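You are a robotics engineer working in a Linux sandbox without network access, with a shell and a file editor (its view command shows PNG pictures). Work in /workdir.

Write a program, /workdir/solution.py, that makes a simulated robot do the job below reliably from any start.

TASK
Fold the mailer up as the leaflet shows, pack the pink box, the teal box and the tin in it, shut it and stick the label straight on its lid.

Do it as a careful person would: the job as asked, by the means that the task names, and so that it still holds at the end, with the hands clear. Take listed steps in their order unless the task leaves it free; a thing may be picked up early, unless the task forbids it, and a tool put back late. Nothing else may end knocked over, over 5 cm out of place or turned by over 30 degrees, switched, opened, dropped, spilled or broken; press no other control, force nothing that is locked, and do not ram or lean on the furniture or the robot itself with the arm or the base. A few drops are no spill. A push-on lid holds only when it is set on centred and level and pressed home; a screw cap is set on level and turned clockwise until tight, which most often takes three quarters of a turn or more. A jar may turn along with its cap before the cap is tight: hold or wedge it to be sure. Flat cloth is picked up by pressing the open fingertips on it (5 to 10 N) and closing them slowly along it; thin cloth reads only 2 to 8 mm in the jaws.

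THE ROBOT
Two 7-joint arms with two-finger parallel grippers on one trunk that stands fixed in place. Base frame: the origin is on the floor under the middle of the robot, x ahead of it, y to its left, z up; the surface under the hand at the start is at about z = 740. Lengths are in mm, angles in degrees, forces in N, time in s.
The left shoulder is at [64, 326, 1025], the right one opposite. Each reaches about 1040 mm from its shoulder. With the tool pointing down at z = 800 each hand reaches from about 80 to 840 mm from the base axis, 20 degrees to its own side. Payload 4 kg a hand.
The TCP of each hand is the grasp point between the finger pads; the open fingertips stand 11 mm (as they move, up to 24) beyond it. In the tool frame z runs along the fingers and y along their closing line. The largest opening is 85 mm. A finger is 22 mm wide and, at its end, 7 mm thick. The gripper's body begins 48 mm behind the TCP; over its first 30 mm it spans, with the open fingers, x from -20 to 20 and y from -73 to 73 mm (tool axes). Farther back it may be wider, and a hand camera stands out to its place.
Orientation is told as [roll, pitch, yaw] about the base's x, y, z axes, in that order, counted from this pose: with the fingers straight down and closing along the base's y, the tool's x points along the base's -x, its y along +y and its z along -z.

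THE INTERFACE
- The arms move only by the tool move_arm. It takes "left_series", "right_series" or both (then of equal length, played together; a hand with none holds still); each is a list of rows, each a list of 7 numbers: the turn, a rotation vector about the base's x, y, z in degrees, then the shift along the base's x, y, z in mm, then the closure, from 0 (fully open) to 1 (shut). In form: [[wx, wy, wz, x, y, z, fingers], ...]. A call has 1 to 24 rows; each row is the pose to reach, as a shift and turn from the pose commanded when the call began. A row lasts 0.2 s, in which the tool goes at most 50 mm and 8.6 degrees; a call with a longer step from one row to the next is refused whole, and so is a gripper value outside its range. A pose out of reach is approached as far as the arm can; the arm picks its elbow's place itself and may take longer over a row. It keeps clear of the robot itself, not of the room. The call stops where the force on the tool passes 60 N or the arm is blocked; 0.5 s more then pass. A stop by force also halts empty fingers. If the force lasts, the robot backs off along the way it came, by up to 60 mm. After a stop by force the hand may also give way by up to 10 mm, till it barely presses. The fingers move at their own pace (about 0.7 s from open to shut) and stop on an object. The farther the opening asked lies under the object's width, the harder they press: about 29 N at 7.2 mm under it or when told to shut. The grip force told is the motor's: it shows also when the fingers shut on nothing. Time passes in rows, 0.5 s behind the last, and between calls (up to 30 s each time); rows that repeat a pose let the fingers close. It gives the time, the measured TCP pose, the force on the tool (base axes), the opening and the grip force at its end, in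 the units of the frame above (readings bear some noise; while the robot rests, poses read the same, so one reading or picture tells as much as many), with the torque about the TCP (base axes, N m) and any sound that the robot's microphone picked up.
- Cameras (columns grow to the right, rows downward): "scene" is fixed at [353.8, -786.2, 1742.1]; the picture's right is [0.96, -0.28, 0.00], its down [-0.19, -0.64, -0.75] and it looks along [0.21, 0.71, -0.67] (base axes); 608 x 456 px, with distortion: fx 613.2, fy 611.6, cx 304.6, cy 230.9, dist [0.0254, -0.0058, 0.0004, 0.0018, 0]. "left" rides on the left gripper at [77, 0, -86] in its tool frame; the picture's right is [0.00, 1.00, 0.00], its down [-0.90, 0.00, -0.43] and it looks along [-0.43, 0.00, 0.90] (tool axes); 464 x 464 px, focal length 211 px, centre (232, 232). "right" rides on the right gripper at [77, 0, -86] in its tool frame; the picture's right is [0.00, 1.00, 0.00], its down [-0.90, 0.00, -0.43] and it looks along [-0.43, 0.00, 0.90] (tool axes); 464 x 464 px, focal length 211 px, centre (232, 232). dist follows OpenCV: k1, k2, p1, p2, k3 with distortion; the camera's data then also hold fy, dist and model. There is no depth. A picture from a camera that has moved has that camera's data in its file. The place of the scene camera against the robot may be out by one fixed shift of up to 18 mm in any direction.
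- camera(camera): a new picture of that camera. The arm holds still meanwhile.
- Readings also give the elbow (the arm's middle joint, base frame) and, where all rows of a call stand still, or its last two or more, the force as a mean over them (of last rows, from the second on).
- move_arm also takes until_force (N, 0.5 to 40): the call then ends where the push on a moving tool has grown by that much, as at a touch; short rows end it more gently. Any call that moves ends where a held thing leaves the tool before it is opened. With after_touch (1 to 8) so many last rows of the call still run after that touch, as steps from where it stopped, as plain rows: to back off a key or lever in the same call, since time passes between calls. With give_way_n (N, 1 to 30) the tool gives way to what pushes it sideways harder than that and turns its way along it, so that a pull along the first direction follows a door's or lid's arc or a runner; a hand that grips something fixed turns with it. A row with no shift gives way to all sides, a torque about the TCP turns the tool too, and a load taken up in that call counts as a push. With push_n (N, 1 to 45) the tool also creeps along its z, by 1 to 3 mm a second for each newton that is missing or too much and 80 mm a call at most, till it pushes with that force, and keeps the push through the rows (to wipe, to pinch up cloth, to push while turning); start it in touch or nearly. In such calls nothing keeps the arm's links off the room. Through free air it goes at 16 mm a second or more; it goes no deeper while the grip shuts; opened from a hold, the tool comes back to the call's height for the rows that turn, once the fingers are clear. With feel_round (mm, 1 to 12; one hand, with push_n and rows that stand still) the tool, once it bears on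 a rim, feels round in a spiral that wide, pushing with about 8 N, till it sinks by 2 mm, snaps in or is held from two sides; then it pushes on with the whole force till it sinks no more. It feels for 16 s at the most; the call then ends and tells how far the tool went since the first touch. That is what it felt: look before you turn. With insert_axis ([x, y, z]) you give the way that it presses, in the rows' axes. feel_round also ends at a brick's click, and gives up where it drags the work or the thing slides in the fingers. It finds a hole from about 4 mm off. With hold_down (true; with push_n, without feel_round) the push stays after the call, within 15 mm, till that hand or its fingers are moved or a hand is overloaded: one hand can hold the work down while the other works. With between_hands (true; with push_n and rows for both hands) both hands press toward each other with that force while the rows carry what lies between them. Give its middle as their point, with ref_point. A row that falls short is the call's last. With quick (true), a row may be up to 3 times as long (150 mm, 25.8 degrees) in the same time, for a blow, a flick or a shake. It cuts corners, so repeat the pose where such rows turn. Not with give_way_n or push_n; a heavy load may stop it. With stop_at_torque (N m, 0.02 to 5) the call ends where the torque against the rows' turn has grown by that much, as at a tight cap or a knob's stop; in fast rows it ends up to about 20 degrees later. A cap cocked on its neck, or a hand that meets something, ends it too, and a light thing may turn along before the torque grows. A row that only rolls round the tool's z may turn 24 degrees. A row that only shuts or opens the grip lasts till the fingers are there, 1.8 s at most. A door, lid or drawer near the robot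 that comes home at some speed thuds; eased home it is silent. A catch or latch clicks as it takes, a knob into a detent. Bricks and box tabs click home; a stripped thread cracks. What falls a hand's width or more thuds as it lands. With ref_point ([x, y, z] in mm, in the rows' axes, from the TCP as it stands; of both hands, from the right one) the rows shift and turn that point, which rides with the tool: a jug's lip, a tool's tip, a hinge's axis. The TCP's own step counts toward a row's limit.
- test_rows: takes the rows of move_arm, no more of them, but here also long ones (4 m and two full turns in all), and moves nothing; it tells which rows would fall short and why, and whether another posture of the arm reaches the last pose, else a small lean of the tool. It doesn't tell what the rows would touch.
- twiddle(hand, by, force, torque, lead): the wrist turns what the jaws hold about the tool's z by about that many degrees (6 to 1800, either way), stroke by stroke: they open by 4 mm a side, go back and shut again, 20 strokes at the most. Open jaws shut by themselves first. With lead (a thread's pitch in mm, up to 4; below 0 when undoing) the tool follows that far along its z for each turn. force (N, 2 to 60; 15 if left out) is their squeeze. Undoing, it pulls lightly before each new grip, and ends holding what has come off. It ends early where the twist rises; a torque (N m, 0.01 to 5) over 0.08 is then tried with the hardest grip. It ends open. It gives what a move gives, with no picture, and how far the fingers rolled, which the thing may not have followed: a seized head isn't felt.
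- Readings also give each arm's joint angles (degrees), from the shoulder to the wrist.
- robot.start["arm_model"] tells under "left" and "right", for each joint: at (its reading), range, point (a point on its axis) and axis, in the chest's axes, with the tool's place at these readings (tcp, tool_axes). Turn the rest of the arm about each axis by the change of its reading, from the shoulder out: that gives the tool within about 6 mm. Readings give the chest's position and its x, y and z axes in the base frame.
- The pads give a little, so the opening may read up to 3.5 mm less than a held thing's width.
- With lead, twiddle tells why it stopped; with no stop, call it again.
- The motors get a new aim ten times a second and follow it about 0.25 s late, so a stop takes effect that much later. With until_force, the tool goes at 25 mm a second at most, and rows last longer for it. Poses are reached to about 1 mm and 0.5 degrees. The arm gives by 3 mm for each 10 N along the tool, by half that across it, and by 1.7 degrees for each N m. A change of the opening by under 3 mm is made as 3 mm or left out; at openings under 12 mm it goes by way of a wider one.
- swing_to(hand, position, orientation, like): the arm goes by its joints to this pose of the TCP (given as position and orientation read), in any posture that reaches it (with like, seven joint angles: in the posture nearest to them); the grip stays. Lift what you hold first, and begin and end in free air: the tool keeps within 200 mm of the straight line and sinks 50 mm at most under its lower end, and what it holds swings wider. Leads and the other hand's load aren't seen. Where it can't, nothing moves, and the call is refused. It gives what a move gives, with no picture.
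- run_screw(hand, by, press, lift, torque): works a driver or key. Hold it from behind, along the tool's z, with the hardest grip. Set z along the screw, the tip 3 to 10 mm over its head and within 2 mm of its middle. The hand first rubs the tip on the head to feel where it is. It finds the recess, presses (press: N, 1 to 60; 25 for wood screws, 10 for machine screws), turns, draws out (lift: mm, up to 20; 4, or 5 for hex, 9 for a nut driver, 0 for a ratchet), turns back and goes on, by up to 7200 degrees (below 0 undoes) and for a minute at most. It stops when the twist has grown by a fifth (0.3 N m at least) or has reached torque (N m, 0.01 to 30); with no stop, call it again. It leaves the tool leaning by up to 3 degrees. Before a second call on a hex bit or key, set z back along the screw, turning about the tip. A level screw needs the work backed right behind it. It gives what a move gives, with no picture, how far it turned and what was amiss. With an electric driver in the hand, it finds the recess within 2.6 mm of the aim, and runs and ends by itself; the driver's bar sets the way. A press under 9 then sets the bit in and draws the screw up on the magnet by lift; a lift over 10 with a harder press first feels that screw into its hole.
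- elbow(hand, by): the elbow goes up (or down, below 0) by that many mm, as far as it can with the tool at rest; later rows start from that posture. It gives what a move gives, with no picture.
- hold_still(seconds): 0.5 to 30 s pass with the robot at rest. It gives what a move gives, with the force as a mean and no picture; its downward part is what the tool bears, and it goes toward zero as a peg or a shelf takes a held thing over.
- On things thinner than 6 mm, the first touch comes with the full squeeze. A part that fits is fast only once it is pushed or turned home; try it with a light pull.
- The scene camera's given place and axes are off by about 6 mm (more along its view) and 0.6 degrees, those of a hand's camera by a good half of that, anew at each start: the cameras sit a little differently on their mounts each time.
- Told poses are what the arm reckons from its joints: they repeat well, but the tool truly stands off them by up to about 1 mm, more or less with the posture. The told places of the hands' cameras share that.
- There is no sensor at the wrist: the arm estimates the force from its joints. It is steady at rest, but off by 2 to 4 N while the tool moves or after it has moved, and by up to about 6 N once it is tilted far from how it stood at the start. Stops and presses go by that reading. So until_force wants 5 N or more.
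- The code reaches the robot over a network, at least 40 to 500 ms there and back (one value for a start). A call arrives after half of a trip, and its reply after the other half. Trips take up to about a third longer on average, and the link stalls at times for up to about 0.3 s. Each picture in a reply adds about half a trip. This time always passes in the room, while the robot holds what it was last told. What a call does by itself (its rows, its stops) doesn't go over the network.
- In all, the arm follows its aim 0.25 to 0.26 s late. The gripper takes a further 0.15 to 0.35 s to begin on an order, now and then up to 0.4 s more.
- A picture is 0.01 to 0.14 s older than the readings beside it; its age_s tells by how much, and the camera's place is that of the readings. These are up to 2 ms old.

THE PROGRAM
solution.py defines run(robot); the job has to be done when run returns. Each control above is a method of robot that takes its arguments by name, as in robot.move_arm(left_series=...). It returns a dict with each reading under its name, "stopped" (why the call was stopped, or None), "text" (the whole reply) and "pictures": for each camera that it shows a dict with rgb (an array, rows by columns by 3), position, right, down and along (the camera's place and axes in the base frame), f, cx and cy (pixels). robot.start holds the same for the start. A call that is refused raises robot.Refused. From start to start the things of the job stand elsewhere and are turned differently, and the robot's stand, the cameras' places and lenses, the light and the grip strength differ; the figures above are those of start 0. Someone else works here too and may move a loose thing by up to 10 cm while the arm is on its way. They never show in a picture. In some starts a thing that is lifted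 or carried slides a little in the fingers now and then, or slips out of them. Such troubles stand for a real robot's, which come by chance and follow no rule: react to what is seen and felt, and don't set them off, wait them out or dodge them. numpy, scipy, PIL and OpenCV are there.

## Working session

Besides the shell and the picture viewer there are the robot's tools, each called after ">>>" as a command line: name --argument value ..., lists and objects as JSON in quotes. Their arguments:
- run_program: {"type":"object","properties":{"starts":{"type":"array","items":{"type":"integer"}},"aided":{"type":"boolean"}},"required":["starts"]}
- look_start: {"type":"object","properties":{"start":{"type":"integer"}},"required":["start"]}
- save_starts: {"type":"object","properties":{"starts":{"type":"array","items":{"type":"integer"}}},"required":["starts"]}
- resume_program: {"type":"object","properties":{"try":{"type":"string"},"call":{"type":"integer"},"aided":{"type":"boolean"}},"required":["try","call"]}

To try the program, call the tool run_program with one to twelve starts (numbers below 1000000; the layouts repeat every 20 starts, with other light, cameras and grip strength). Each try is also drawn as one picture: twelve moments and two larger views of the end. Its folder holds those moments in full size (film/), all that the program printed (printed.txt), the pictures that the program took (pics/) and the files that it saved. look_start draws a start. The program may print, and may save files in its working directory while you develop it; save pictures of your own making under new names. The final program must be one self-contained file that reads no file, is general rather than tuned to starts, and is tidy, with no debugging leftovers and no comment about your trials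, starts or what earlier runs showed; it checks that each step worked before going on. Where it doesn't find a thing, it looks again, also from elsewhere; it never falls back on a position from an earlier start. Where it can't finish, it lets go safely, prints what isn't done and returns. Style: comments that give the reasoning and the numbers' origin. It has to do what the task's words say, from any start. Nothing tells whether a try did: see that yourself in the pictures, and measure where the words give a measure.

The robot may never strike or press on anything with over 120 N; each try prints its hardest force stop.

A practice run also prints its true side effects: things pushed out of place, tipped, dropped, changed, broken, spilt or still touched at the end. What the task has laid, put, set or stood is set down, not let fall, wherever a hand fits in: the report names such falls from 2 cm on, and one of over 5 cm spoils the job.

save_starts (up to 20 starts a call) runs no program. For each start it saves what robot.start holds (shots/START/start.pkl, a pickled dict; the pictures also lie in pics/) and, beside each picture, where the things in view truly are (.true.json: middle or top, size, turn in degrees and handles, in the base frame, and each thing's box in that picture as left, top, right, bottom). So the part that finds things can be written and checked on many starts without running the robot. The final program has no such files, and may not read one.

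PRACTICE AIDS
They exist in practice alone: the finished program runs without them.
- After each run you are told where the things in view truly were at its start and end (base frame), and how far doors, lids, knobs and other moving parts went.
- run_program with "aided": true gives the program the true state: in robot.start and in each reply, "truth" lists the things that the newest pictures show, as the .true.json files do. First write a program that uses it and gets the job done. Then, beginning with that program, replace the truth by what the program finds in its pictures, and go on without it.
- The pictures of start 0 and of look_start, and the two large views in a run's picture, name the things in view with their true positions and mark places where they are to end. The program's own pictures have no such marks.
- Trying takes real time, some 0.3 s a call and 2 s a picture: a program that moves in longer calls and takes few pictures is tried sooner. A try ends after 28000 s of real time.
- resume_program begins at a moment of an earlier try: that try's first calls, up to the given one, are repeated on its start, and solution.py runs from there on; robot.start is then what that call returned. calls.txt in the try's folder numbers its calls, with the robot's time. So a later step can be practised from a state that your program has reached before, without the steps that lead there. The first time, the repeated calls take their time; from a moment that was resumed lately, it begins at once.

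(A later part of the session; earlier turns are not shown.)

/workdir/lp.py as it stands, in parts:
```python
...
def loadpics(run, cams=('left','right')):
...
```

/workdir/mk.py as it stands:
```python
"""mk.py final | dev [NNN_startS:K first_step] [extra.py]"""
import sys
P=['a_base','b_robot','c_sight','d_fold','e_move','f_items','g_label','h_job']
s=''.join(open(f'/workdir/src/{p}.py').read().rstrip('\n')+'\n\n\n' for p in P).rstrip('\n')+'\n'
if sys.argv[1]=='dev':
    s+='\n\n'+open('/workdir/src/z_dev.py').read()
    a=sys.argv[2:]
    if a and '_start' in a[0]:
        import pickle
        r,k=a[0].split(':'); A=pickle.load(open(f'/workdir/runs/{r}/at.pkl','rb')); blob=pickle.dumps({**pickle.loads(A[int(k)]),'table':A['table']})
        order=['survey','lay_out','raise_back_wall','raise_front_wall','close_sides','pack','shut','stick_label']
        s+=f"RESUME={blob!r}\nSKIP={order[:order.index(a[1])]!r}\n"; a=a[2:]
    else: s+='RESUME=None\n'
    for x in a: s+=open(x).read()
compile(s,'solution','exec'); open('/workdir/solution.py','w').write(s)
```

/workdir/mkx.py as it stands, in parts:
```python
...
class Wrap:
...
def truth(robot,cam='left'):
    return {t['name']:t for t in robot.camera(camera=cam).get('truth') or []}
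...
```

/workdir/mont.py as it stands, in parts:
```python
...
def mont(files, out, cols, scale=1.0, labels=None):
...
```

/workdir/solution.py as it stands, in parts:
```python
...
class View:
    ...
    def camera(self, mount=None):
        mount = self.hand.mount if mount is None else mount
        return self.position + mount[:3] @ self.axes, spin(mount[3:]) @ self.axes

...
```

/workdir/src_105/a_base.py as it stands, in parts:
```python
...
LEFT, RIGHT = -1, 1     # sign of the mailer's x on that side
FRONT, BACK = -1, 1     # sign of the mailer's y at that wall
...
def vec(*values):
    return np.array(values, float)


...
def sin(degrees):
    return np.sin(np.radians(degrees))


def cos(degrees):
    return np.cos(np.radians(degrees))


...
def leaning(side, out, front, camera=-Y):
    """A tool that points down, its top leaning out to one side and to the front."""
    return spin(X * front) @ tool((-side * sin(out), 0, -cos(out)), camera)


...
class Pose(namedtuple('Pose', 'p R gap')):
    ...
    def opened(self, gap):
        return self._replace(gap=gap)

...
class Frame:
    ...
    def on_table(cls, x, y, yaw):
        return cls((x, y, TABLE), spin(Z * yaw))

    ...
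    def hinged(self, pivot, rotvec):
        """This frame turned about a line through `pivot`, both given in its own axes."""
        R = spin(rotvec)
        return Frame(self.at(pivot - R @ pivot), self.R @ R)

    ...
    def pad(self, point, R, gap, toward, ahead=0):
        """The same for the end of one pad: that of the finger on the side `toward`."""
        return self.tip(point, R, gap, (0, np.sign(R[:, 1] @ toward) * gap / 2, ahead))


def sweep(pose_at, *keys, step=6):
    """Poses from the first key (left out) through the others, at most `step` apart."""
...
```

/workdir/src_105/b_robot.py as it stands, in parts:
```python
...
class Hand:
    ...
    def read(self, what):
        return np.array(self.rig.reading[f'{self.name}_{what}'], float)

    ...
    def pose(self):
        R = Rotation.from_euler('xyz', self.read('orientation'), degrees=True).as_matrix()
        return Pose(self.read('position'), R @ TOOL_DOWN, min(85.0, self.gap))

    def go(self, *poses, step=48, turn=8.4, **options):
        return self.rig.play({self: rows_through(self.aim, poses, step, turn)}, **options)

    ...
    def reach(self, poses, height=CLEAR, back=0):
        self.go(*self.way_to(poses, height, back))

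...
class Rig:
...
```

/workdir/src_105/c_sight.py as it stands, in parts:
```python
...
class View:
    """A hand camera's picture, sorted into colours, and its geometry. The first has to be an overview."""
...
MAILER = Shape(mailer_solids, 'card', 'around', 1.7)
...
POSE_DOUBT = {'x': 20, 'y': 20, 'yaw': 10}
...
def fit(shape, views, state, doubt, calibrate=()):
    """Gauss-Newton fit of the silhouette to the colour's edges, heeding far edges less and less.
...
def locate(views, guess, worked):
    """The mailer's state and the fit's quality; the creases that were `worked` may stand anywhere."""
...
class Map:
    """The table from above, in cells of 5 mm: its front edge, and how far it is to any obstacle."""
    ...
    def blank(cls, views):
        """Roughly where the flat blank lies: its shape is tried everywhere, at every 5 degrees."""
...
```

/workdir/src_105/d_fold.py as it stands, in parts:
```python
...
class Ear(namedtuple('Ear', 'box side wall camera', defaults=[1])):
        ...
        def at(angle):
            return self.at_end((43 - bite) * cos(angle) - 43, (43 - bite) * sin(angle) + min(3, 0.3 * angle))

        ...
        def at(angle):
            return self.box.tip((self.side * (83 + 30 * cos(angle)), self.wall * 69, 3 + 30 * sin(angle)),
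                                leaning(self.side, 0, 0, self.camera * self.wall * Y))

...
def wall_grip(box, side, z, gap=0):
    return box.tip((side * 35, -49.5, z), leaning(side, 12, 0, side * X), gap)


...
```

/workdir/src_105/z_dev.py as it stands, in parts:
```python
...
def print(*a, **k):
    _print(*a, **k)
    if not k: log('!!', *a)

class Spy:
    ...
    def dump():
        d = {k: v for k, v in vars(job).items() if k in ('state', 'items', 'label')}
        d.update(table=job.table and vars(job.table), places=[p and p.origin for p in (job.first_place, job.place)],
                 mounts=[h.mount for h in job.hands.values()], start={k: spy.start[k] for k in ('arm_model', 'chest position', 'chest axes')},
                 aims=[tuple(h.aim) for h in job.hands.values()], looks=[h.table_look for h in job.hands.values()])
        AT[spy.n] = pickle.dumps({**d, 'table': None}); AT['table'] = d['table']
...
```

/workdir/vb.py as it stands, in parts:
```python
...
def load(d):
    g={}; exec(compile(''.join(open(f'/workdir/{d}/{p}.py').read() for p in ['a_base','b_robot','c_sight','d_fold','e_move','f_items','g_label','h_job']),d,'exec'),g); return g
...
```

```bash
cd /workdir && sed -n 185,262p runs/106_start339/calls.txt | cut -c1-220; ls runs/106_start339/pics | grep png | tail -22; cat mont.py; cat x_head.py; cat mkx.py
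```

```text
185 565.8 s move_arm
186 569.9 s move_arm
187 571.9 s move_arm
188 577.7 s move_arm
189 579.8 s move_arm
190 580.3 s camera
191 582.7 s move_arm
192 585.4 s move_arm
193 589.7 s move_arm
194 591.6 s move_arm
195 597.6 s move_arm
196 599.7 s move_arm
197 600.1 s camera
198 602.5 s move_arm
199 604.5 s move_arm
200 608.6 s move_arm
201 610.5 s move_arm
202 615.7 s move_arm
203 617.9 s move_arm
204 618.3 s camera
205 620.2 s move_arm
206 629.6 s swing_to
207 632.9 s move_arm
208 639.4 s move_arm
209 641.4 s move_arm
210 644.9 s move_arm
211 648.9 s move_arm
212 653.1 s move_arm
213 655.7 s move_arm
214 657.9 s move_arm
215 666.7 s move_arm
216 669.2 s move_arm
217 670.7 s move_arm
218 673.3 s move_arm
219 675.0 s move_arm
220 675.5 s camera
221 678.9 s move_arm
222 682.3 s move_arm
223 685.8 s move_arm
224 689.4 s move_arm
225 693.5 s move_arm
226 696.1 s move_arm
227 697.8 s move_arm
228 702.2 s move_arm
229 706.3 s move_arm
230 708.2 s move_arm
231 709.7 s move_arm
232 712.5 s move_arm
233 714.8 s move_arm
234 715.2 s camera
235 717.9 s move_arm
236 721.1 s move_arm
237 725.4 s move_arm
238 729.0 s move_arm
239 730.9 s move_arm
240 732.4 s move_arm
241 734.9 s move_arm
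242 737.2 s move_arm
243 737.7 s camera
244 741.2 s move_arm
245 744.4 s move_arm
246 748.7 s move_arm
247 752.2 s move_arm
248 754.2 s move_arm
249 755.8 s move_arm
250 758.4 s move_arm
251 760.7 s move_arm
252 761.1 s camera
253 763.8 s move_arm
254 765.3 s move_arm
255 767.7 s move_arm
256 769.6 s move_arm
257 771.2 s move_arm
258 772.3 s move_arm
259 774.7 s move_arm
109_right.png
122_left.png
123_right.png
141_left.png
143_right.png
155_left.png
156_right.png
168_left.png
169_right.png
183_left.png
190_left.png
204_left.png
207_left.png
208_right.png
221_right.png
229_right.png
237_right.png
244_right.png
262_right.png
277_right.png
286_right.png
296_right.png
import sys
from PIL import Image, ImageDraw
def mont(files, out, cols, scale=1.0, labels=None):
    ims=[Image.open(f).convert('RGB') if isinstance(f,str) else f for f in files]
    ims=[i.resize((int(i.width*scale),int(i.height*scale)),Image.LANCZOS) for i in ims]
    w=max(i.width for i in ims); h=max(i.height for i in ims)
    rows=(len(ims)+cols-1)//cols
    M=Image.new('RGB',(w*cols,h*rows))
    d=ImageDraw.Draw(M)
    for k,i in enumerate(ims):
        M.paste(i,((k%cols)*w,(k//cols)*h))
        t=labels[k] if labels else (files[k][-28:] if isinstance(files[k],str) else str(k))
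        d.text(((k%cols)*w+3,(k//cols)*h+3),t,fill=(255,255,0))
    M.save(out)
if __name__=='__main__':
    mont(sys.argv[4:],sys.argv[1],int(sys.argv[2]),float(sys.argv[3]))
NAMES = {'front wall': 'front', 'back wall': 'back', 'lid': 'lid', 'tuck flap': 'tuck'}
for _sn, _s in (('left', -1), ('right', 1)):
    NAMES.update({f'{_sn} front ear': ('ear', _s, -1), f'{_sn} back ear': ('ear', _s, 1), f'{_sn} lid wing': ('wing', _s),
                  f'{_sn} outer wall': ('outer', _s), f'{_sn} wall top': ('top', _s), f'{_sn} inner wall': ('inner', _s)})
def setup(robot,place=(570,20),**angles):
    job=Job(Wrap(robot)); T={**truth(robot,'left'),**truth(robot,'right')}; m=T['mailer']
    job.state={'x':m['centre'][0],'y':m['centre'][1],'yaw':m['yaw'],**dict.fromkeys(PANELS,90.),'lid':0,'tuck':0,**angles}
    for s in BOTH: job.state['wing',s]=angles.get('wings',100)
    job.place=Frame.on_table(*place,SQUARE); job.table=Map.__new__(Map); job.table.edge=430; job.table.field=np.full((len(Map.XS),len(Map.YS)),200.)
    for h in job.hands.values(): h.table_look=(MAT,145)
    return job
def rep(robot,tag):
    T={**truth(robot,'left'),**truth(robot,'right')}; m=T['mailer']; B=Frame.on_table(*m['centre'][:2],m['yaw'])
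    print(tag,m['centre'][:2],m['yaw'],[T.get('mailer '+n,{}).get('now') for n in ('lid','tuck flap','left lid wing','right lid wing')],{n[:4]:(*B.local(T[n]['centre']).round(0).tolist(),T[n]['tilt']) for n in ITEMS if n in T})
"""mkx.py start extra.py : library + arm model of that start + an experiment with its own run()"""
import sys,pickle
P=['a_base','b_robot','c_sight','d_fold','e_move','f_items','g_label','h_job']
s=''.join(open(f'/workdir/src/{p}.py').read().rstrip('\n')+'\n\n\n' for p in P)
st=pickle.load(open(f'/workdir/shots/{sys.argv[1]}/start.pkl','rb'))
s+='MODEL='+repr({k:st[k] for k in ('arm_model','chest position','chest axes')})+'''
class Wrap:
    def __init__(s,r): s.r,s.start,s.Refused=r,{**r.start,**MODEL},r.Refused
    def __getattr__(s,n): return getattr(s.r,n)
def truth(robot,cam='left'):
    return {t['name']:t for t in robot.camera(camera=cam).get('truth') or []}
'''+open(sys.argv[2]).read()
compile(s,'s','exec'); open('/workdir/solution.py','w').write(s)
```

View /workdir/runs/106_start339/film.png

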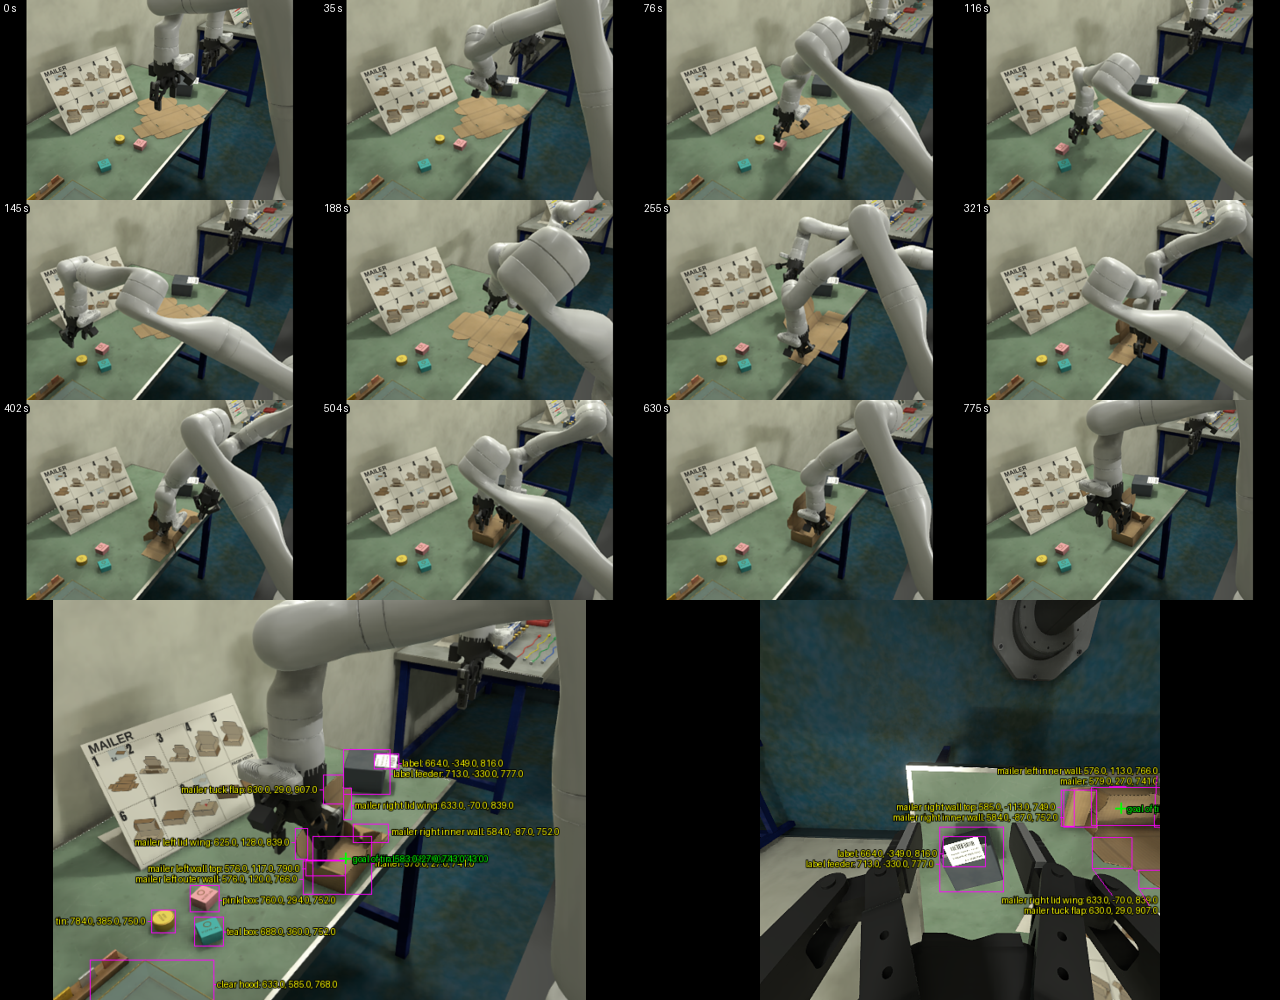

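```bash
cd /workdir && P=runs/106_start339/pics; python3 mont.py v/m.png 3 1.0 $P/229_right.png $P/237_right.png $P/244_right.png $P/262_right.png $P/277_right.png $P/286_right.png; ls runs/106_start339 runs/106_start339/film; grep -n "camera" runs/106_start339/calls.txt | tail -9
```

```text
runs/106_start339:
calls.txt
film
film.png
pics
printed.txt
solution.py

runs/106_start339/film:
00_0s.png
01_35s.png
02_76s.png
03_116s.png
04_145s.png
05_188s.png
06_255s.png
07_321s.png
08_402s.png
09_504s.png
10_630s.png
11_775s.png
171:171 514.5 s camera
183:183 561.2 s camera
190:190 580.3 s camera
197:197 600.1 s camera
204:204 618.3 s camera
220:220 675.5 s camera
234:234 715.2 s camera
243:243 737.7 s camera
252:252 761.1 s camera
```

View /workdir/v/m.png

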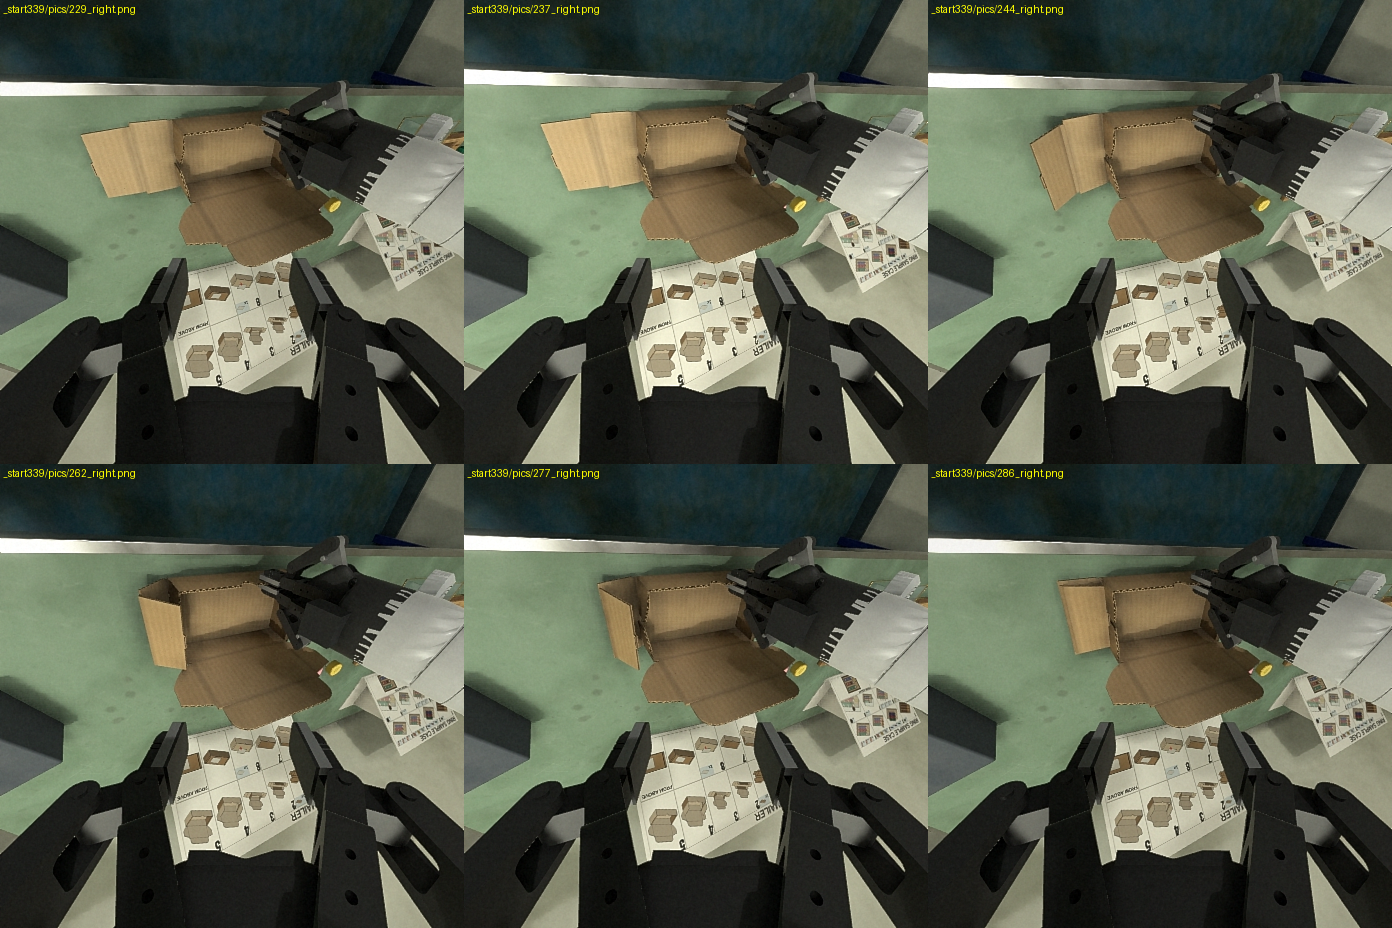

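```bash
cd /workdir && python3 mk.py dev
```

```text
(no output)
```

>>> run_program --starts '[339]' --aided true

```text
start 339: the program ran to its end; ended at 1044 s after 349 calls; force stops 0; side effects: none; picture: runs/107_start339/film.png
truly, at the start (base frame, mm): mailer middle [622.0, -50.0, 741.0], turned -116.0 degrees; pink box middle [642.0, 189.0, 752.0], turned -85.0 degrees; mailer inside top [625.0, -52.0, 743.0], turned -116.0 degrees; teal box middle [688.0, 360.0, 752.0], turned -120.0 degrees; tin middle [738.0, 207.0, 750.0], turned 164.0 degrees; label middle [664.0, -349.0, 816.0], turned -69.0 degrees; mailer right inner wall middle [545.0, -205.0, 741.0], turned to 0.0 degrees (shut 90.0, open 0.0); mailer right wall top middle [557.0, -181.0, 741.0], turned to 0.0 degrees (shut 90.0, open 0.0); mailer right outer wall middle [569.0, -156.0, 741.0], turned to -0.0 degrees (shut 90.0, open 0.0); mailer right front ear middle [507.0, -118.0, 741.0], turned to -0.0 degrees (shut 90.0, open 0.0); mailer right back ear middle [637.0, -182.0, 741.0], turned to 0.0 degrees (shut 90.0, open 0.0); mailer front wall middle [556.0, -18.0, 741.0], turned to 0.0 degrees (shut 90.0, open 0.0); mailer right lid wing middle [709.0, -205.0, 741.0], turned to 0.0 degrees (shut 90.0, open 0.0); mailer back wall middle [688.0, -84.0, 741.0], turned to -0.0 degrees (shut 90.0, open 0.0); label feeder middle [713.0, -330.0, 777.0], turned -69.0 degrees; mailer lid middle [753.0, -116.0, 741.0], turned to -0.0 degrees (shut 90.0, open 0.0)
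truly, at the end (base frame, mm): mailer middle [575.0, 33.0, 741.0], turned -88.0 degrees; mailer inside top [579.0, 33.0, 743.0], turned -88.0 degrees; label middle [577.0, 15.0, 790.0], turned -88.0 degrees; mailer left wall top middle [573.0, 123.0, 790.0], turned to 93.6 degrees (shut 90.0, open 0.0); label feeder middle [713.0, -329.0, 777.0], turned -69.0 degrees; mailer left outer wall middle [573.0, 126.0, 766.0], turned to 89.4 degrees (shut 90.0, open 0.0); mailer left inner wall middle [573.0, 119.0, 766.0], turned to 85.6 degrees (shut 90.0, open 0.0); clear hood middle [633.0, 585.0, 768.0], turned -90.0 degrees; mailer right wall top middle [578.0, -58.0, 790.0], turned to 91.2 degrees (shut 90.0, open 0.0); mailer right outer wall middle [578.0, -61.0, 766.0], turned to 89.4 degrees (shut 90.0, open 0.0); mailer right inner wall middle [578.0, -54.0, 767.0], turned to 88.0 degrees (shut 90.0, open 0.0); mailer right lid wing middle [578.0, -47.0, 771.0], turned to 97.0 degrees (shut 90.0, open 0.0); mailer lid middle [576.0, 33.0, 788.0], turned to 91.5 degrees (shut 90.0, open 0.0); mailer front wall middle [526.0, 31.0, 766.0], turned to 89.3 degrees (shut 90.0, open 0.0); mailer tuck flap middle [529.0, 31.0, 765.0], turned to 88.0 degrees (shut 90.0, open 0.0); rose gold name plate middle [783.0, 512.0, 760.0], turned -90.0 degrees
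truly, parts that move: mailer right inner wall turns from 90 (shut) to 0 (open) degrees: 0 at the start, 0 to 109.2 on the way, 88 at the end; mailer right wall top turns from 90 (shut) to 0 (open) degrees: 0 at the start, 0 to 98.4 on the way, 91.2 at the end; mailer right outer wall turns from 90 (shut) to 0 (open) degrees: -0 at the start, -0 to 90.5 on the way, 89.4 at the end; mailer right front ear turns from 90 (shut) to 0 (open) degrees: -0 at the start, -77.8 to 148.5 on the way, 89.4 at the end; mailer right back ear turns from 90 (shut) to 0 (open) degrees: 0 at the start, -76.4 to 145.5 on the way, 89.4 at the end; mailer front wall turns from 90 (shut) to 0 (open) degrees: 0 at the start, -1.7 to 160.5 on the way, 89.3 at the end; mailer right lid wing turns from 90 (shut) to 0 (open) degrees: 0 at the start, 0 to 172 on the way, 97 at the end; mailer back wall turns from 90 (shut) to 0 (open) degrees: -0 at the start, -0 to 161.9 on the way, 91.3 at the end
The mailer is folded, packed, shut and labelled.
```

```bash
cd /workdir; sed -n '/close_side (1/,/== pack/p' runs/107_start339/log.txt; head -12 runs/107_start339/log.txt; cat lp.py; sed -n 160,186p runs/106_start339/calls.txt | tr '\n' ';'; ls runs/106_start339/pics | grep png | tr '\n' ' '
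```

```text
== close_side (1,) #161 t=497
hold the front wall #161
   grip the front wall 2.8
fold the ears in #163
  look #173 t=546 q=0.84 572,30,-89 err 1.2,1.0,0.1  rfe=83(86) rbe=84(83?)
lift the side flap #173
  look #180 t=564 q=0.86 574,29,-89 err 0.8,0.9,0.0  row=37(20?)
roll the side wall #180
   swing right #182
   grip the inner wall 9.2
   heard #189 click
  look #192 t=603 q=0.82 574,29,-89 err 1.3,1.5,-0.1  row=91(89) rwt=90(91) riw=90(88)
  look #196 t=610 q=0.90 572,30,-89 err 0.4,-0.2,0.4 
== pack () #196 t=610
   swing left #2
   swing right #3
   swing left #14
   swing right #16
  label #19 664,-349,-69 err -0.4,1.3,-0.3
  pink box #19 642,189,-85 err 0.6,-1.1,0.0
  teal box #19 688,360,-120 err -0.4,-0.5,-0.2
  tin #19 738,207,164 err 1.7,-1.2,38.8
  survey 622,-50,-116 err -0.2,-0.7,-0.5 503.0 [array([ -1.3,   0.4, -10.7,  -0.4,   0.3,   0.1]), array([-3.7,  1.1,  4.8, -0.2,  0.3,  0.1])]
== lay_out () #19 t=62
  goal [538.  30.]
move the pink box aside #20
from vt import *
import json,glob,os
from PIL import Image
def loadpics(run, cams=('left','right')):
    hs={n:H(n) for n in ('left','right')}; out=[]
    for f in sorted(glob.glob(f'/workdir/runs/{run}/pics/*.json')):
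        n,c=os.path.basename(f)[:-5].split('_')
        if c not in cams: continue
        d=json.load(open(f)); d['rgb']=np.array(Image.open(f[:-5]+'.png').convert('RGB'))
        out.append((int(n),c,d,hs[c]))
    return out
160 488.3 s move_arm;161 491.9 s move_arm;162 495.5 s move_arm;163 499.6 s move_arm;164 502.2 s move_arm;165 503.9 s move_arm;166 506.4 s move_arm;167 506.8 s camera;168 510.9 s move_arm;169 513.2 s move_arm;170 513.6 s camera;171 514.5 s camera;172 521.1 s move_arm;173 525.0 s move_arm;174 529.6 s move_arm;175 535.1 s move_arm;176 539.1 s hold_still;177 543.0 s move_arm;178 545.1 s move_arm;179 550.6 s move_arm;180 554.6 s hold_still;181 558.3 s move_arm;182 560.8 s move_arm;183 561.2 s camera;184 563.7 s move_arm;185 565.8 s move_arm;186 569.9 s move_arm;000_left.png 000_right.png 000_scene.png 007_left.png 008_right.png 011_left.png 012_right.png 015_left.png 016_right.png 024_left.png 025_right.png 029_left.png 039_left.png 045_left.png 054_left.png 058_left.png 067_left.png 087_left.png 088_right.png 108_left.png 109_right.png 122_left.png 123_right.png 141_left.png 143_right.png 155_left.png 156_right.png 168_left.png 169_right.png 183_left.png 190_left.png 204_left.png 207_left.png 208_right.png 221_right.png 229_right.png 237_right.png 244_right.png 262_right.png 277_right.png 286_right.png 296_right.png 
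```

```bash
cd /workdir && cat vt.py; cat > t37.py <<'E'
from lp import *
import sys
P=loadpics('106_start339'); D={n if n else (0,c):(c,d,h) for n,c,d,h in P}
hs={c:h for n,c,d,h in P}
V=lambda k: View(D[k][1],D[k][2])
views=[V(7),V(8),V((0,'left')),V((0,'right'))]
st,q=fit(MAILER,views,Map.blank(views),POSE_DOUBT)
views+=[V(k) for k in (11,12,15,16,24,25)]
st,q=fit(MAILER,views,st,POSE_DOUBT,list(hs.values())); print(q,[h.mount.round(1) for h in hs.values()],st['x'],st['y'],st['yaw'])
g={**st,'x':572,'y':30,'yaw':-89,'back':90,'front':90,('ear',LEFT,BACK):90,('ear',LEFT,FRONT):90,('outer',LEFT):90,('top',LEFT):90,('inner',LEFT):90,('ear',RIGHT,BACK):-39,('ear',RIGHT,FRONT):-39}
def show(k,s,q): print(k,round(q,2),*[round(s[n],1) for n in ('x','y','yaw','front','back',('ear',RIGHT,BACK),('ear',RIGHT,FRONT),('outer',RIGHT),('top',RIGHT),('inner',RIGHT))])
s,q=locate([V(207),V(208)],g,[]); show(207,s,q)
ears=[('ear',RIGHT,BACK),('ear',RIGHT,FRONT)]
s,q=locate([V(221)],{**s,**dict.fromkeys(ears,83)},ears); show(221,s,q)
for k in (229,237,244):
    s,q=locate([V(k)],{**s,('outer',RIGHT):33},[('outer',RIGHT)]); show(k,s,q)
    import pickle; pickle.dump(s,open(f'v/s{k}.pkl','wb'))
E
python3 t37.py
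```

```text
import pickle,time,sys,numpy as np,cv2
from fake2 import loadsrc
G=loadsrc('a_base','b_robot','c_sight','d_fold'); globals().update({k:v for k,v in G.items() if k[0]!='_'})
class H:
    def __init__(s,n): s.name=n; s.mount=np.zeros(6); s.table_look=None
NAMES={'front wall':'front','back wall':'back','lid':'lid','tuck flap':'tuck'}
for sn,s in (('left',-1),('right',1)):
    NAMES.update({f'{sn} front ear':('ear',s,-1),f'{sn} back ear':('ear',s,1),f'{sn} lid wing':('wing',s),f'{sn} outer wall':('outer',s),f'{sn} wall top':('top',s),f'{sn} inner wall':('inner',s)})
def tstate(T):
    t=T['mailer']; st={'x':t['centre'][0],'y':t['centre'][1],'yaw':t['yaw']}
    for n,k in NAMES.items(): st[k]=T.get('mailer '+n,{}).get('now',0)
    return st
def loadrun(r):
    S=pickle.load(open(f'/workdir/runs/{r}/shots.pkl','rb')); hs={n:H(n) for n in ('left','right')}
    return S,hs
PAL={'table':(0,120,0),'card':(200,150,80),'grey':(128,128,128),'label':(255,255,255),'pink box':(255,100,180),'teal box':(0,200,220),'tin':(255,255,0)}
def show(v,rgb=None,solids=(),rows=640):
    im=np.zeros((*v.size,3),np.uint8)
    if rgb is None:
        for k,c in PAL.items(): im[v.masks[k]]=c
    else: im=cv2.resize(rgb,None,fx=2,fy=2)
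    for so in solids:
        a,b,t=v.outline(so); C=np.vstack(so)
        for p in v.project(C[a]*(1-t)+C[b]*t): cv2.circle(im,(int(round(p[0]*16)),int(round(p[1]*16))),16,(255,0,0),-1,cv2.LINE_AA,4)
    return im[:rows]
def save(ims,cols,scale=1,name='v/m1.png'):
    ims=list(ims)+[np.zeros_like(ims[0])]*(-len(ims)%cols)
    im=np.vstack([np.hstack(ims[i:i+cols]) for i in range(0,len(ims),cols)])
    cv2.imwrite('/workdir/'+name,cv2.resize(im,None,fx=scale,fy=scale,interpolation=cv2.INTER_AREA)[...,::-1])
0.8290371493555724 [array([ -1. ,   0.2, -10.6,  -0.4,   0.3,   0.1]), array([-3.7,  1.1,  4.9, -0.2,  0.3,  0.1])] 621.8411929553375 -50.701019525481634 243.5056637703559
207 0.93 574.0 27.6 -87.8 89.7 89.5 -36.7 -41.6 0.3 0.1 0.0
221 0.84 575.0 28.7 -88.3 89.8 89.7 84.0 83.0 0.4 0.1 0.1
229 0.81 582.1 31.0 -87.5 89.8 90.3 84.0 83.0 0.9 0.0 0.0
237 0.81 581.1 30.3 -87.9 89.8 90.4 84.0 83.0 1.5 -0.1 -0.1
244 0.75 581.3 35.4 -88.3 89.9 90.3 84.0 83.0 30.2 0.9 0.9
```

```bash
cd /workdir && python3 - <<'E'
from PIL import Image
from mont import mont
P='runs/106_start339/pics/'; Q='runs/107_start339/pics/'
import glob
print(sorted(f[-13:] for f in glob.glob(Q+'2*png')))
ims=[Image.open(P+f'{n}_right.png').crop((50,60,350,280)) for n in (208,221,229,237)]
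mont(ims,'v/m.png',2,2.2)
E
```

```text
['/234_left.png', '/241_left.png', '/250_left.png', '/253_left.png', '/263_left.png', '/267_left.png', '/275_left.png', '/277_left.png', '/294_left.png', '210_right.png', '218_right.png', '231_right.png', '235_right.png', '278_right.png', '295_right.png']
```

View /workdir/v/m.png

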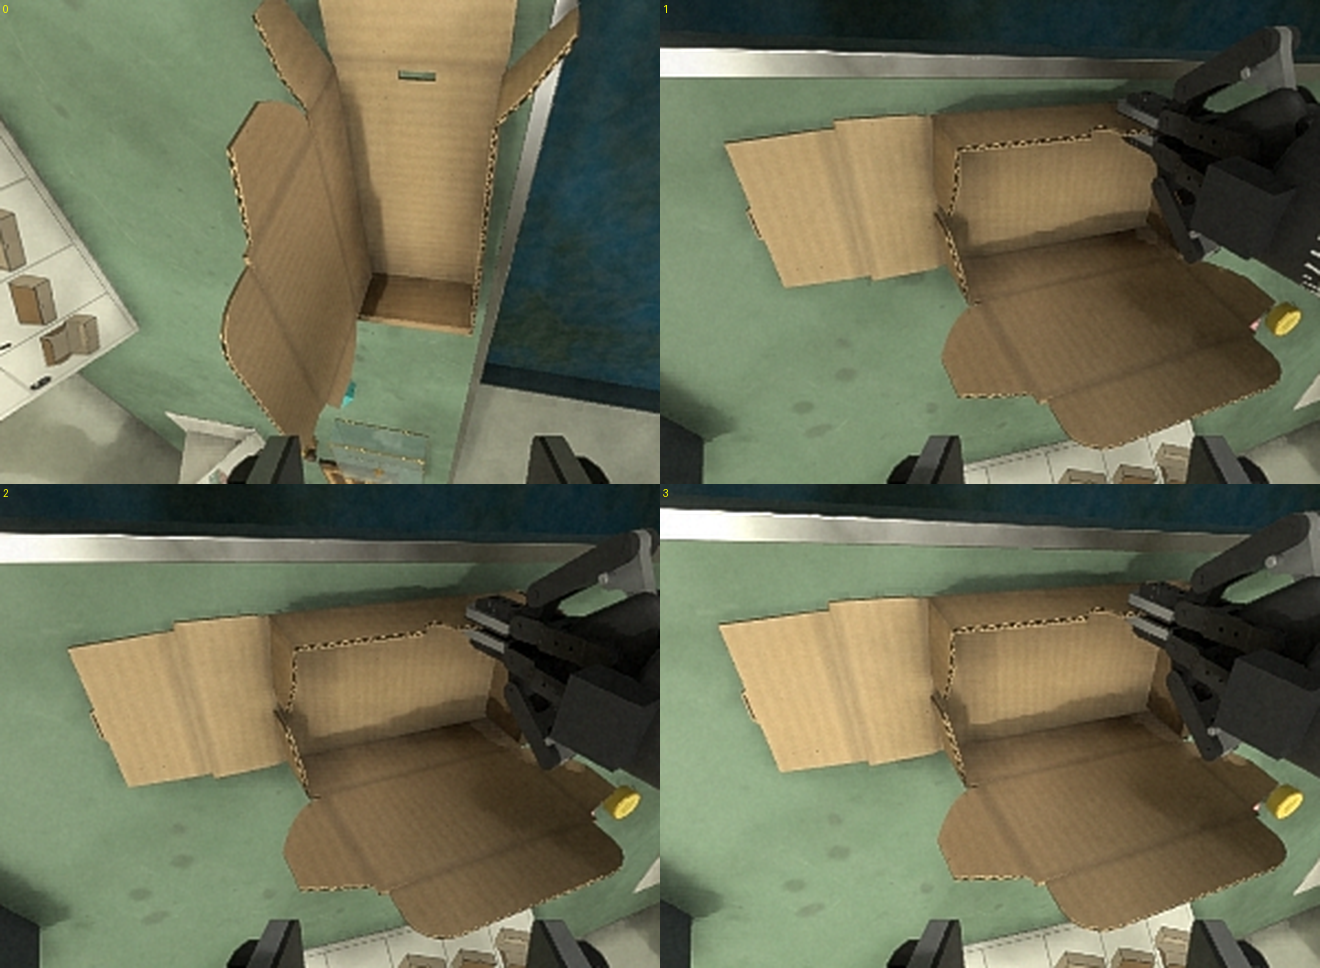

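```bash
cd /workdir && ls shots | tr '\n' ' ' | cut -c1-300; cat > x_s2.py <<'E'
def run(robot):
    s=robot.start
    for h in ('left','right'): print(h,s[h+'_position'],s[h+'_orientation'],s[h+'_contact_force'],s[h+'_finger_gap'],s[h+'_grasp_force'])
    for cam in ('right','left','scene'):
        T={t['name']:t for t in robot.camera(camera=cam).get('truth') or []}
        for n in ('mailer','mailer right outer wall','mailer right inner wall','mailer front wall'):
            if n in T and cam=='right': print({k:v for k,v in T[n].items() if k in('name','centre','yaw','tilt','now')})
E
cp x_s2.py solution.py
```

```text
0 1 10 1000 1001 1002 1003 1004 1005 1006 1007 1008 1009 1010 1011 1012 1013 1014 1015 1016 1017 1018 1019 1020 1021 1022 1023 1024 1025 1026 1027 1028 1029 1030 1031 1032 1033 1034 1035 1036 1037 1038 1039 1040 1041 1042 1043 1044 1045 1046 1047 1048 1049 1050 1051 1052 1053 1054 1055 1056 1057 105
```

>>> resume_program --try "106_start339" --call 184 --aided true

```text
start 339: the program ran to its end; ended at 566 s after 3 calls; force stops 0; side effects: rp mailer front is still touched; picture: runs/108_start339/film.png
truly, at the start (base frame, mm): mailer middle [622.0, -50.0, 741.0], turned -116.0 degrees; pink box middle [642.0, 189.0, 752.0], turned -85.0 degrees; mailer inside top [625.0, -52.0, 743.0], turned -116.0 degrees; teal box middle [688.0, 360.0, 752.0], turned -120.0 degrees; tin middle [738.0, 207.0, 750.0], turned 164.0 degrees; label middle [664.0, -349.0, 816.0], turned -69.0 degrees; mailer right inner wall middle [545.0, -205.0, 741.0], turned to 0.0 degrees (shut 90.0, open 0.0); mailer right wall top middle [557.0, -181.0, 741.0], turned to 0.0 degrees (shut 90.0, open 0.0); mailer right outer wall middle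 [569.0, -156.0, 741.0], turned to -0.0 degrees (shut 90.0, open 0.0); mailer right front ear middle [507.0, -118.0, 741.0], turned to -0.0 degrees (shut 90.0, open 0.0); mailer right back ear middle [637.0, -182.0, 741.0], turned to 0.0 degrees (shut 90.0, open 0.0); mailer front wall middle [556.0, -18.0, 741.0], turned to 0.0 degrees (shut 90.0, open 0.0); mailer right lid wing middle [709.0, -205.0, 741.0], turned to 0.0 degrees (shut 90.0, open 0.0); mailer back wall middle [688.0, -84.0, 741.0], turned to -0.0 degrees (shut 90.0, open 0.0); label feeder middle [713.0, -330.0, 777.0], turned -69.0 degrees; mailer lid middle [753.0, -116.0, 741.0], turned to -0.0 degrees (shut 90.0, open 0.0)
truly, at the end (base frame, mm): mailer middle [576.0, 28.0, 752.0], turned -88.0 degrees; pink box middle [760.0, 294.0, 752.0], turned -86.0 degrees; mailer inside top [580.0, 29.0, 752.0], turned -88.0 degrees; teal box middle [688.0, 360.0, 752.0], turned -120.0 degrees; tin middle [784.0, 385.0, 750.0], turned 163.0 degrees; label middle [664.0, -349.0, 816.0], turned -69.0 degrees; mailer front wall middle [532.0, 27.0, 785.0], turned to 90.2 degrees (shut 90.0, open 0.0); mailer left inner wall middle [577.0, 115.0, 776.0], turned to 85.7 degrees (shut 90.0, open 0.0); mailer left wall top middle [582.0, 119.0, 799.0], turned to 93.5 degrees (shut 90.0, open 0.0); mailer left outer wall middle [577.0, 122.0, 776.0], turned to 89.4 degrees (shut 90.0, open 0.0); mailer back wall middle [630.0, 30.0, 766.0], turned to 89.1 degrees (shut 90.0, open 0.0); mailer lid middle [645.0, 31.0, 837.0], turned to 0.2 degrees (shut 90.0, open 0.0); mailer left lid wing middle [641.0, 131.0, 837.0], turned to 0.0 degrees (shut 90.0, open 0.0); mailer right front ear middle [556.0, -64.0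, 780.0], turned to 86.1 degrees (shut 90.0, open 0.0); mailer right back ear middle [612.0, -63.0, 769.0], turned to 82.2 degrees (shut 90.0, open 0.0); mailer tuck flap middle [660.0, 32.0, 904.0], turned to 0.1 degrees (shut 90.0, open 0.0)
truly, parts that move: mailer right inner wall turns from 90 (shut) to 0 (open) degrees: 0 at the start, 0 to 0 on the way, -0 at the end; mailer right wall top turns from 90 (shut) to 0 (open) degrees: 0 at the start, 0 to 0 on the way, -0 at the end; mailer right outer wall turns from 90 (shut) to 0 (open) degrees: -0 at the start, -0 to 0.8 on the way, 0.5 at the end; mailer right front ear turns from 90 (shut) to 0 (open) degrees: -0 at the start, -76.8 to 150.3 on the way, 86.1 at the end; mailer right back ear turns from 90 (shut) to 0 (open) degrees: 0 at the start, -76.5 to 143.9 on the way, 82.2 at the end; mailer front wall turns from 90 (shut) to 0 (open) degrees: 0 at the start, -1.2 to 160.2 on the way, 90.2 at the end; mailer right lid wing turns from 90 (shut) to 0 (open) degrees: 0 at the start, 0 to 0.1 on the way, 0 at the end; mailer back wall turns from 90 (shut) to 0 (open) degrees: -0 at the start, -0 to 161.9 on the way, 89.1 at the end
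left [533.3, 66.3, 798.2] [-12.1, -11.7, -85.4] [-2.0, 0.2, -0.2] 2.8 32.8
right [528.0, -102.3, 995.9] [28.8, -21.5, -3.5] [1.1, -0.9, 1.5] 59.6 0.0
{'name': 'mailer', 'centre': [576.0, 28.0, 752.0], 'yaw': -88.0, 'tilt': 12}
{'name': 'mailer front wall', 'centre': [532.0, 27.0, 785.0], 'now': 90.2}
```

```bash
cd /workdir && ls shots | grep -E '^(339|19|1019|1039)$'; cat > x_s3.py <<'E'
def run(robot):
    rig=Rig(Wrap(robot)); side=RIGHT
    box=Frame.on_table(575.0,28.7,-88.3); held=Frame.on_table(574.0,27.6,-87.8)
    hand, holder = rig.hands[side], rig.hands[-side]
    def tipped(angle): return wall_grip(held.hinged(vec(0, 51, 0), -angle * X), -side, 15)
    def finger(out, z): return box.pad((side * (93.5 + out), -32, z), leaning(side, 40, 0), 51, side * X)
    def lifting(angle): return finger(86 * cos(angle), 7 + 86 * sin(angle) - 6 * min(1, angle / 45))
    def rep(tag):
        T={**truth(robot,'right')}
        print(tag,'L',holder.pose.p.round(1),holder.read('contact_force'),'R',hand.pose.p.round(1),(hand.pose.p-hand.aim.p).round(1),hand.read('contact_force'),hand.read('joint angles').round(),[(T[n].get('centre'),T[n].get('tilt'),T[n].get('now')) for n in ('mailer','mailer right outer wall','mailer right wall top','mailer right inner wall') if n in T])
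    holder.aim=tipped(12); hand.aim=hand.pose.opened(60)
    hand.reach([finger(112, 20), lifting(88)], 90); rep('reach')
    hand.go(finger(112, 7),step=6); rep('down')
    hand.go(finger(86, 7),step=6); rep('in')
    hand.go(*sweep(lifting, 0, 20, step=5), step=6); rep('up20')
    holder.go(*sweep(tipped, 12, 0, step=3), wall_grip(held, -side, 12)); rep('untip')
    hand.go(*sweep(lifting, 20, 88, step=5), finger(20, 90), finger(50, 130), step=12); rep('end')
E
python3 mkx.py 1019 x_s3.py; python3 - <<'E'
import pickle
for s in (19,1019,1039):
    try:
        st=pickle.load(open(f'/workdir/shots/{s}/start.pkl','rb')); print(s,st['chest position'],st['arm_model']['right']['at'],st['arm_model']['right']['point'][:2])
    except Exception as e: print(e)
A=pickle.load(open('/workdir/runs/107_start339/at.pkl','rb')); d=pickle.loads(A[161]); st=d['start']; print(st['chest position'],st['arm_model']['right']['at'],st['arm_model']['right']['point'][:2])
import os; os.makedirs('/workdir/shots/339',exist_ok=True); pickle.dump(st,open('/workdir/shots/339/start.pkl','wb'))
E
python3 mkx.py 339 x_s3.py
```

```text
1019
1039
19
19 [0.0, 0.0, 1025.0] [-14.02, 32.97, -50.35, 85.62, 25.94, 73.56, 140.81] [[60.0, -330.0, -128.4], [58.7, -335.2, 0.0]]
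1019 [0.1, -0.0, 1024.7] [-11.47, 32.63, -49.61, 81.39, 24.78, 77.3, 141.13] [[60.0, -330.0, -128.4], [58.9, -335.3, 0.0]]
1039 [-0.0, -0.1, 1024.8] [-5.34, 19.56, -43.29, 85.56, 13.51, 80.26, 141.6] [[60.0, -330.0, -128.4], [59.5, -335.4, 0.0]]
[-0.1, 0.1, 1024.7] [-9.93, 32.02, -45.97, 82.97, 23.26, 74.75, 142.21] [[60.0, -330.0, -128.4], [59.1, -335.3, 0.0]]
```

>>> resume_program --try "106_start339" --call 184 --aided true

```text
start 339: the program ran to its end; ended at 583 s after 12 calls; force stops 0; side effects: rp mailer front is still touched; picture: runs/109_start339/film.png
truly, at the start (base frame, mm): mailer middle [622.0, -50.0, 741.0], turned -116.0 degrees; pink box middle [642.0, 189.0, 752.0], turned -85.0 degrees; mailer inside top [625.0, -52.0, 743.0], turned -116.0 degrees; teal box middle [688.0, 360.0, 752.0], turned -120.0 degrees; tin middle [738.0, 207.0, 750.0], turned 164.0 degrees; label middle [664.0, -349.0, 816.0], turned -69.0 degrees; mailer right inner wall middle [545.0, -205.0, 741.0], turned to 0.0 degrees (shut 90.0, open 0.0); mailer right wall top middle [557.0, -181.0, 741.0], turned to 0.0 degrees (shut 90.0, open 0.0); mailer right outer wall middle [569.0, -156.0, 741.0], turned to -0.0 degrees (shut 90.0, open 0.0); mailer right front ear middle [507.0, -118.0, 741.0], turned to -0.0 degrees (shut 90.0, open 0.0); mailer right back ear middle [637.0, -182.0, 741.0], turned to 0.0 degrees (shut 90.0, open 0.0); mailer front wall middle [556.0, -18.0, 741.0], turned to 0.0 degrees (shut 90.0, open 0.0); mailer right lid wing middle [709.0, -205.0, 741.0], turned to 0.0 degrees (shut 90.0, open 0.0); mailer back wall middle [688.0, -84.0, 741.0], turned to -0.0 degrees (shut 90.0, open 0.0); label feeder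 middle [713.0, -330.0, 777.0], turned -69.0 degrees; mailer lid middle [753.0, -116.0, 741.0], turned to -0.0 degrees (shut 90.0, open 0.0)
truly, at the end (base frame, mm): mailer middle [575.0, 27.0, 742.0], turned -88.0 degrees; pink box middle [760.0, 294.0, 752.0], turned -86.0 degrees; mailer inside top [579.0, 27.0, 743.0], turned -88.0 degrees; teal box middle [688.0, 360.0, 752.0], turned -120.0 degrees; tin middle [784.0, 385.0, 750.0], turned 163.0 degrees; label middle [664.0, -349.0, 816.0], turned -69.0 degrees; mailer front wall middle [525.0, 25.0, 766.0], turned to 89.8 degrees (shut 90.0, open 0.0); mailer left inner wall middle [571.0, 113.0, 766.0], turned to 85.7 degrees (shut 90.0, open 0.0); mailer left wall top middle [571.0, 117.0, 790.0], turned to 93.4 degrees (shut 90.0, open 0.0); mailer left outer wall middle [571.0, 120.0, 766.0], turned to 89.4 degrees (shut 90.0, open 0.0); mailer back wall middle [625.0, 29.0, 766.0], turned to 89.1 degrees (shut 90.0, open 0.0); mailer right lid wing middle [629.0, -71.0, 840.0], turned to 0.0 degrees (shut 90.0, open 0.0); mailer right inner wall middle [580.0, -129.0, 791.0], turned to 1.1 degrees (shut 90.0, open 0.0); mailer lid middle [625.0, 29.0, 839.0], turned to 0.2 degrees (shut 90.0, open 0.0); mailer left lid wing middle [622.0, 128.0, 839.0], turned to 0.0 degrees (shut 90.0, open 0.0); mailer right wall top middle [580.0, -108.0, 774.0], turned to 1.0 degrees (shut 90.0, open 0.0)
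truly, parts that move: mailer right inner wall turns from 90 (shut) to 0 (open) degrees: 0 at the start, 0 to 7.1 on the way, 1.1 at the end; mailer right wall top turns from 90 (shut) to 0 (open) degrees: 0 at the start, 0 to 8.3 on the way, 1 at the end; mailer right outer wall turns from 90 (shut) to 0 (open) degrees: -0 at the start, -0 to 19.5 on the way, 19.5 at the end; mailer right front ear turns from 90 (shut) to 0 (open) degrees: -0 at the start, -0 to 86.1 on the way, 86 at the end; mailer right back ear turns from 90 (shut) to 0 (open) degrees: 0 at the start, 0 to 82.2 on the way, 82.2 at the end; mailer front wall turns from 90 (shut) to 0 (open) degrees: 0 at the start, 0 to 90.3 on the way, 89.8 at the end; mailer right lid wing turns from 90 (shut) to 0 (open) degrees: 0 at the start, 0 to 0 on the way, 0 at the end; mailer back wall turns from 90 (shut) to 0 (open) degrees: -0 at the start, -0 to 89.1 on the way, 89.1 at the end
reach L [533.6  65.8 798.4] [-1.5  0.9 -0.2] R [ 549.8 -171.8  792. ] [ 0.9 -0.3 -0.4] [ 0.3 -0.9  0.1] [  20.   57.   42.   97.  -77.   79. -120.] [([576.0, 28.0, 752.0], 12, None), ([580.0, -90.0, 752.0], None, 0.5), ([581.0, -118.0, 752.0], None, -0.0), ([582.0, -145.0, 753.0], None, -0.0)]
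down L [533.5  65.9 798.4] [-1.5  0.9 -0.2] R [ 549.8 -171.3  779.2] [ 0.9  0.2 -0.2] [-0.2 -0.5  1.4] [  20.   58.   41.   97.  -78.   78. -119.] [([576.0, 28.0, 752.0], 12, None), ([580.0, -90.0, 752.0], None, 0.5), ([581.0, -117.0, 753.0], None, -0.0), ([582.0, -144.0, 753.0], None, -0.0)]
in L [533.6  67.2 798.4] [-0.6  1.2  0.6] R [ 548.7 -145.8  779.3] [ 0.5 -0.3 -0.1] [ 1.4 -1.   0.6] [  22.   58.   40.   98.  -79.   76. -121.] [([576.0, 28.0, 752.0], 12, None), ([581.0, -89.0, 754.0], None, 3.9), ([582.0, -117.0, 756.0], None, 2.2), ([584.0, -144.0, 759.0], None, 1.9)]
up20 L [533.3  66.4 798.8] [-1.8  1.1  0.1] R [ 548.  -140.5  805.9] [-0.  -0.2 -0.2] [ 2.2 -1.1  0.7] [  24.   55.   42.   98.  -77.   78. -124.] [([575.0, 28.0, 752.0], 12, None), ([581.0, -89.0, 758.0], None, 12.7), ([583.0, -116.0, 765.0], None, 7.5), ([586.0, -140.0, 776.0], None, 6.5)]
untip L [523.5  64.4 779.4] [-0.8 -0.3  7. ] R [ 547.8 -140.5  805.5] [-0.2 -0.2 -0.6] [ 0.6 -1.4  0.4] [  24.   55.   41.   98.  -77.   78. -124.] [([575.0, 27.0, 742.0], 0, None), ([580.0, -89.0, 751.0], None, 19.5), ([581.0, -115.0, 760.0], None, 8.2), ([582.0, -137.0, 775.0], None, 7.0)]
end L [523.4  64.3 779.2] [ 0.  -0.6  4.4] R [ 547.6 -109.7  902.6] [ 0.5 -0.2  0.2] [ 0.3  0.8 -1.1] [  29.   45.   44.   95.  -71.   80. -136.] [([575.0, 27.0, 742.0], 0, None), ([580.0, -108.0, 774.0], None, 1.0), ([581.0, -129.0, 791.0], None, 1.1)]
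```

```bash
cd /workdir && cat > x_s2.py <<'E'
def run(robot):
    s=robot.start
    for h in ('left','right'): print(h,s[h+'_position'],s[h+'_orientation'],s[h+'_contact_force'],s[h+'_finger_gap'],s[h+'_grasp_force'],s[h+'_joint angles'])
    print(s['stopped'], s['text'][:200])
    T={}
    for cam in ('right','left','scene'):
        T.update({t['name']:t for t in robot.camera(camera=cam).get('truth') or []})
    for n in ('mailer','mailer right outer wall','mailer right inner wall','mailer front wall'):
        if n in T: print({k:v for k,v in T[n].items() if k in('name','centre','yaw','tilt','now')})
E
cp x_s2.py solution.py
```

```text
(no output)
```

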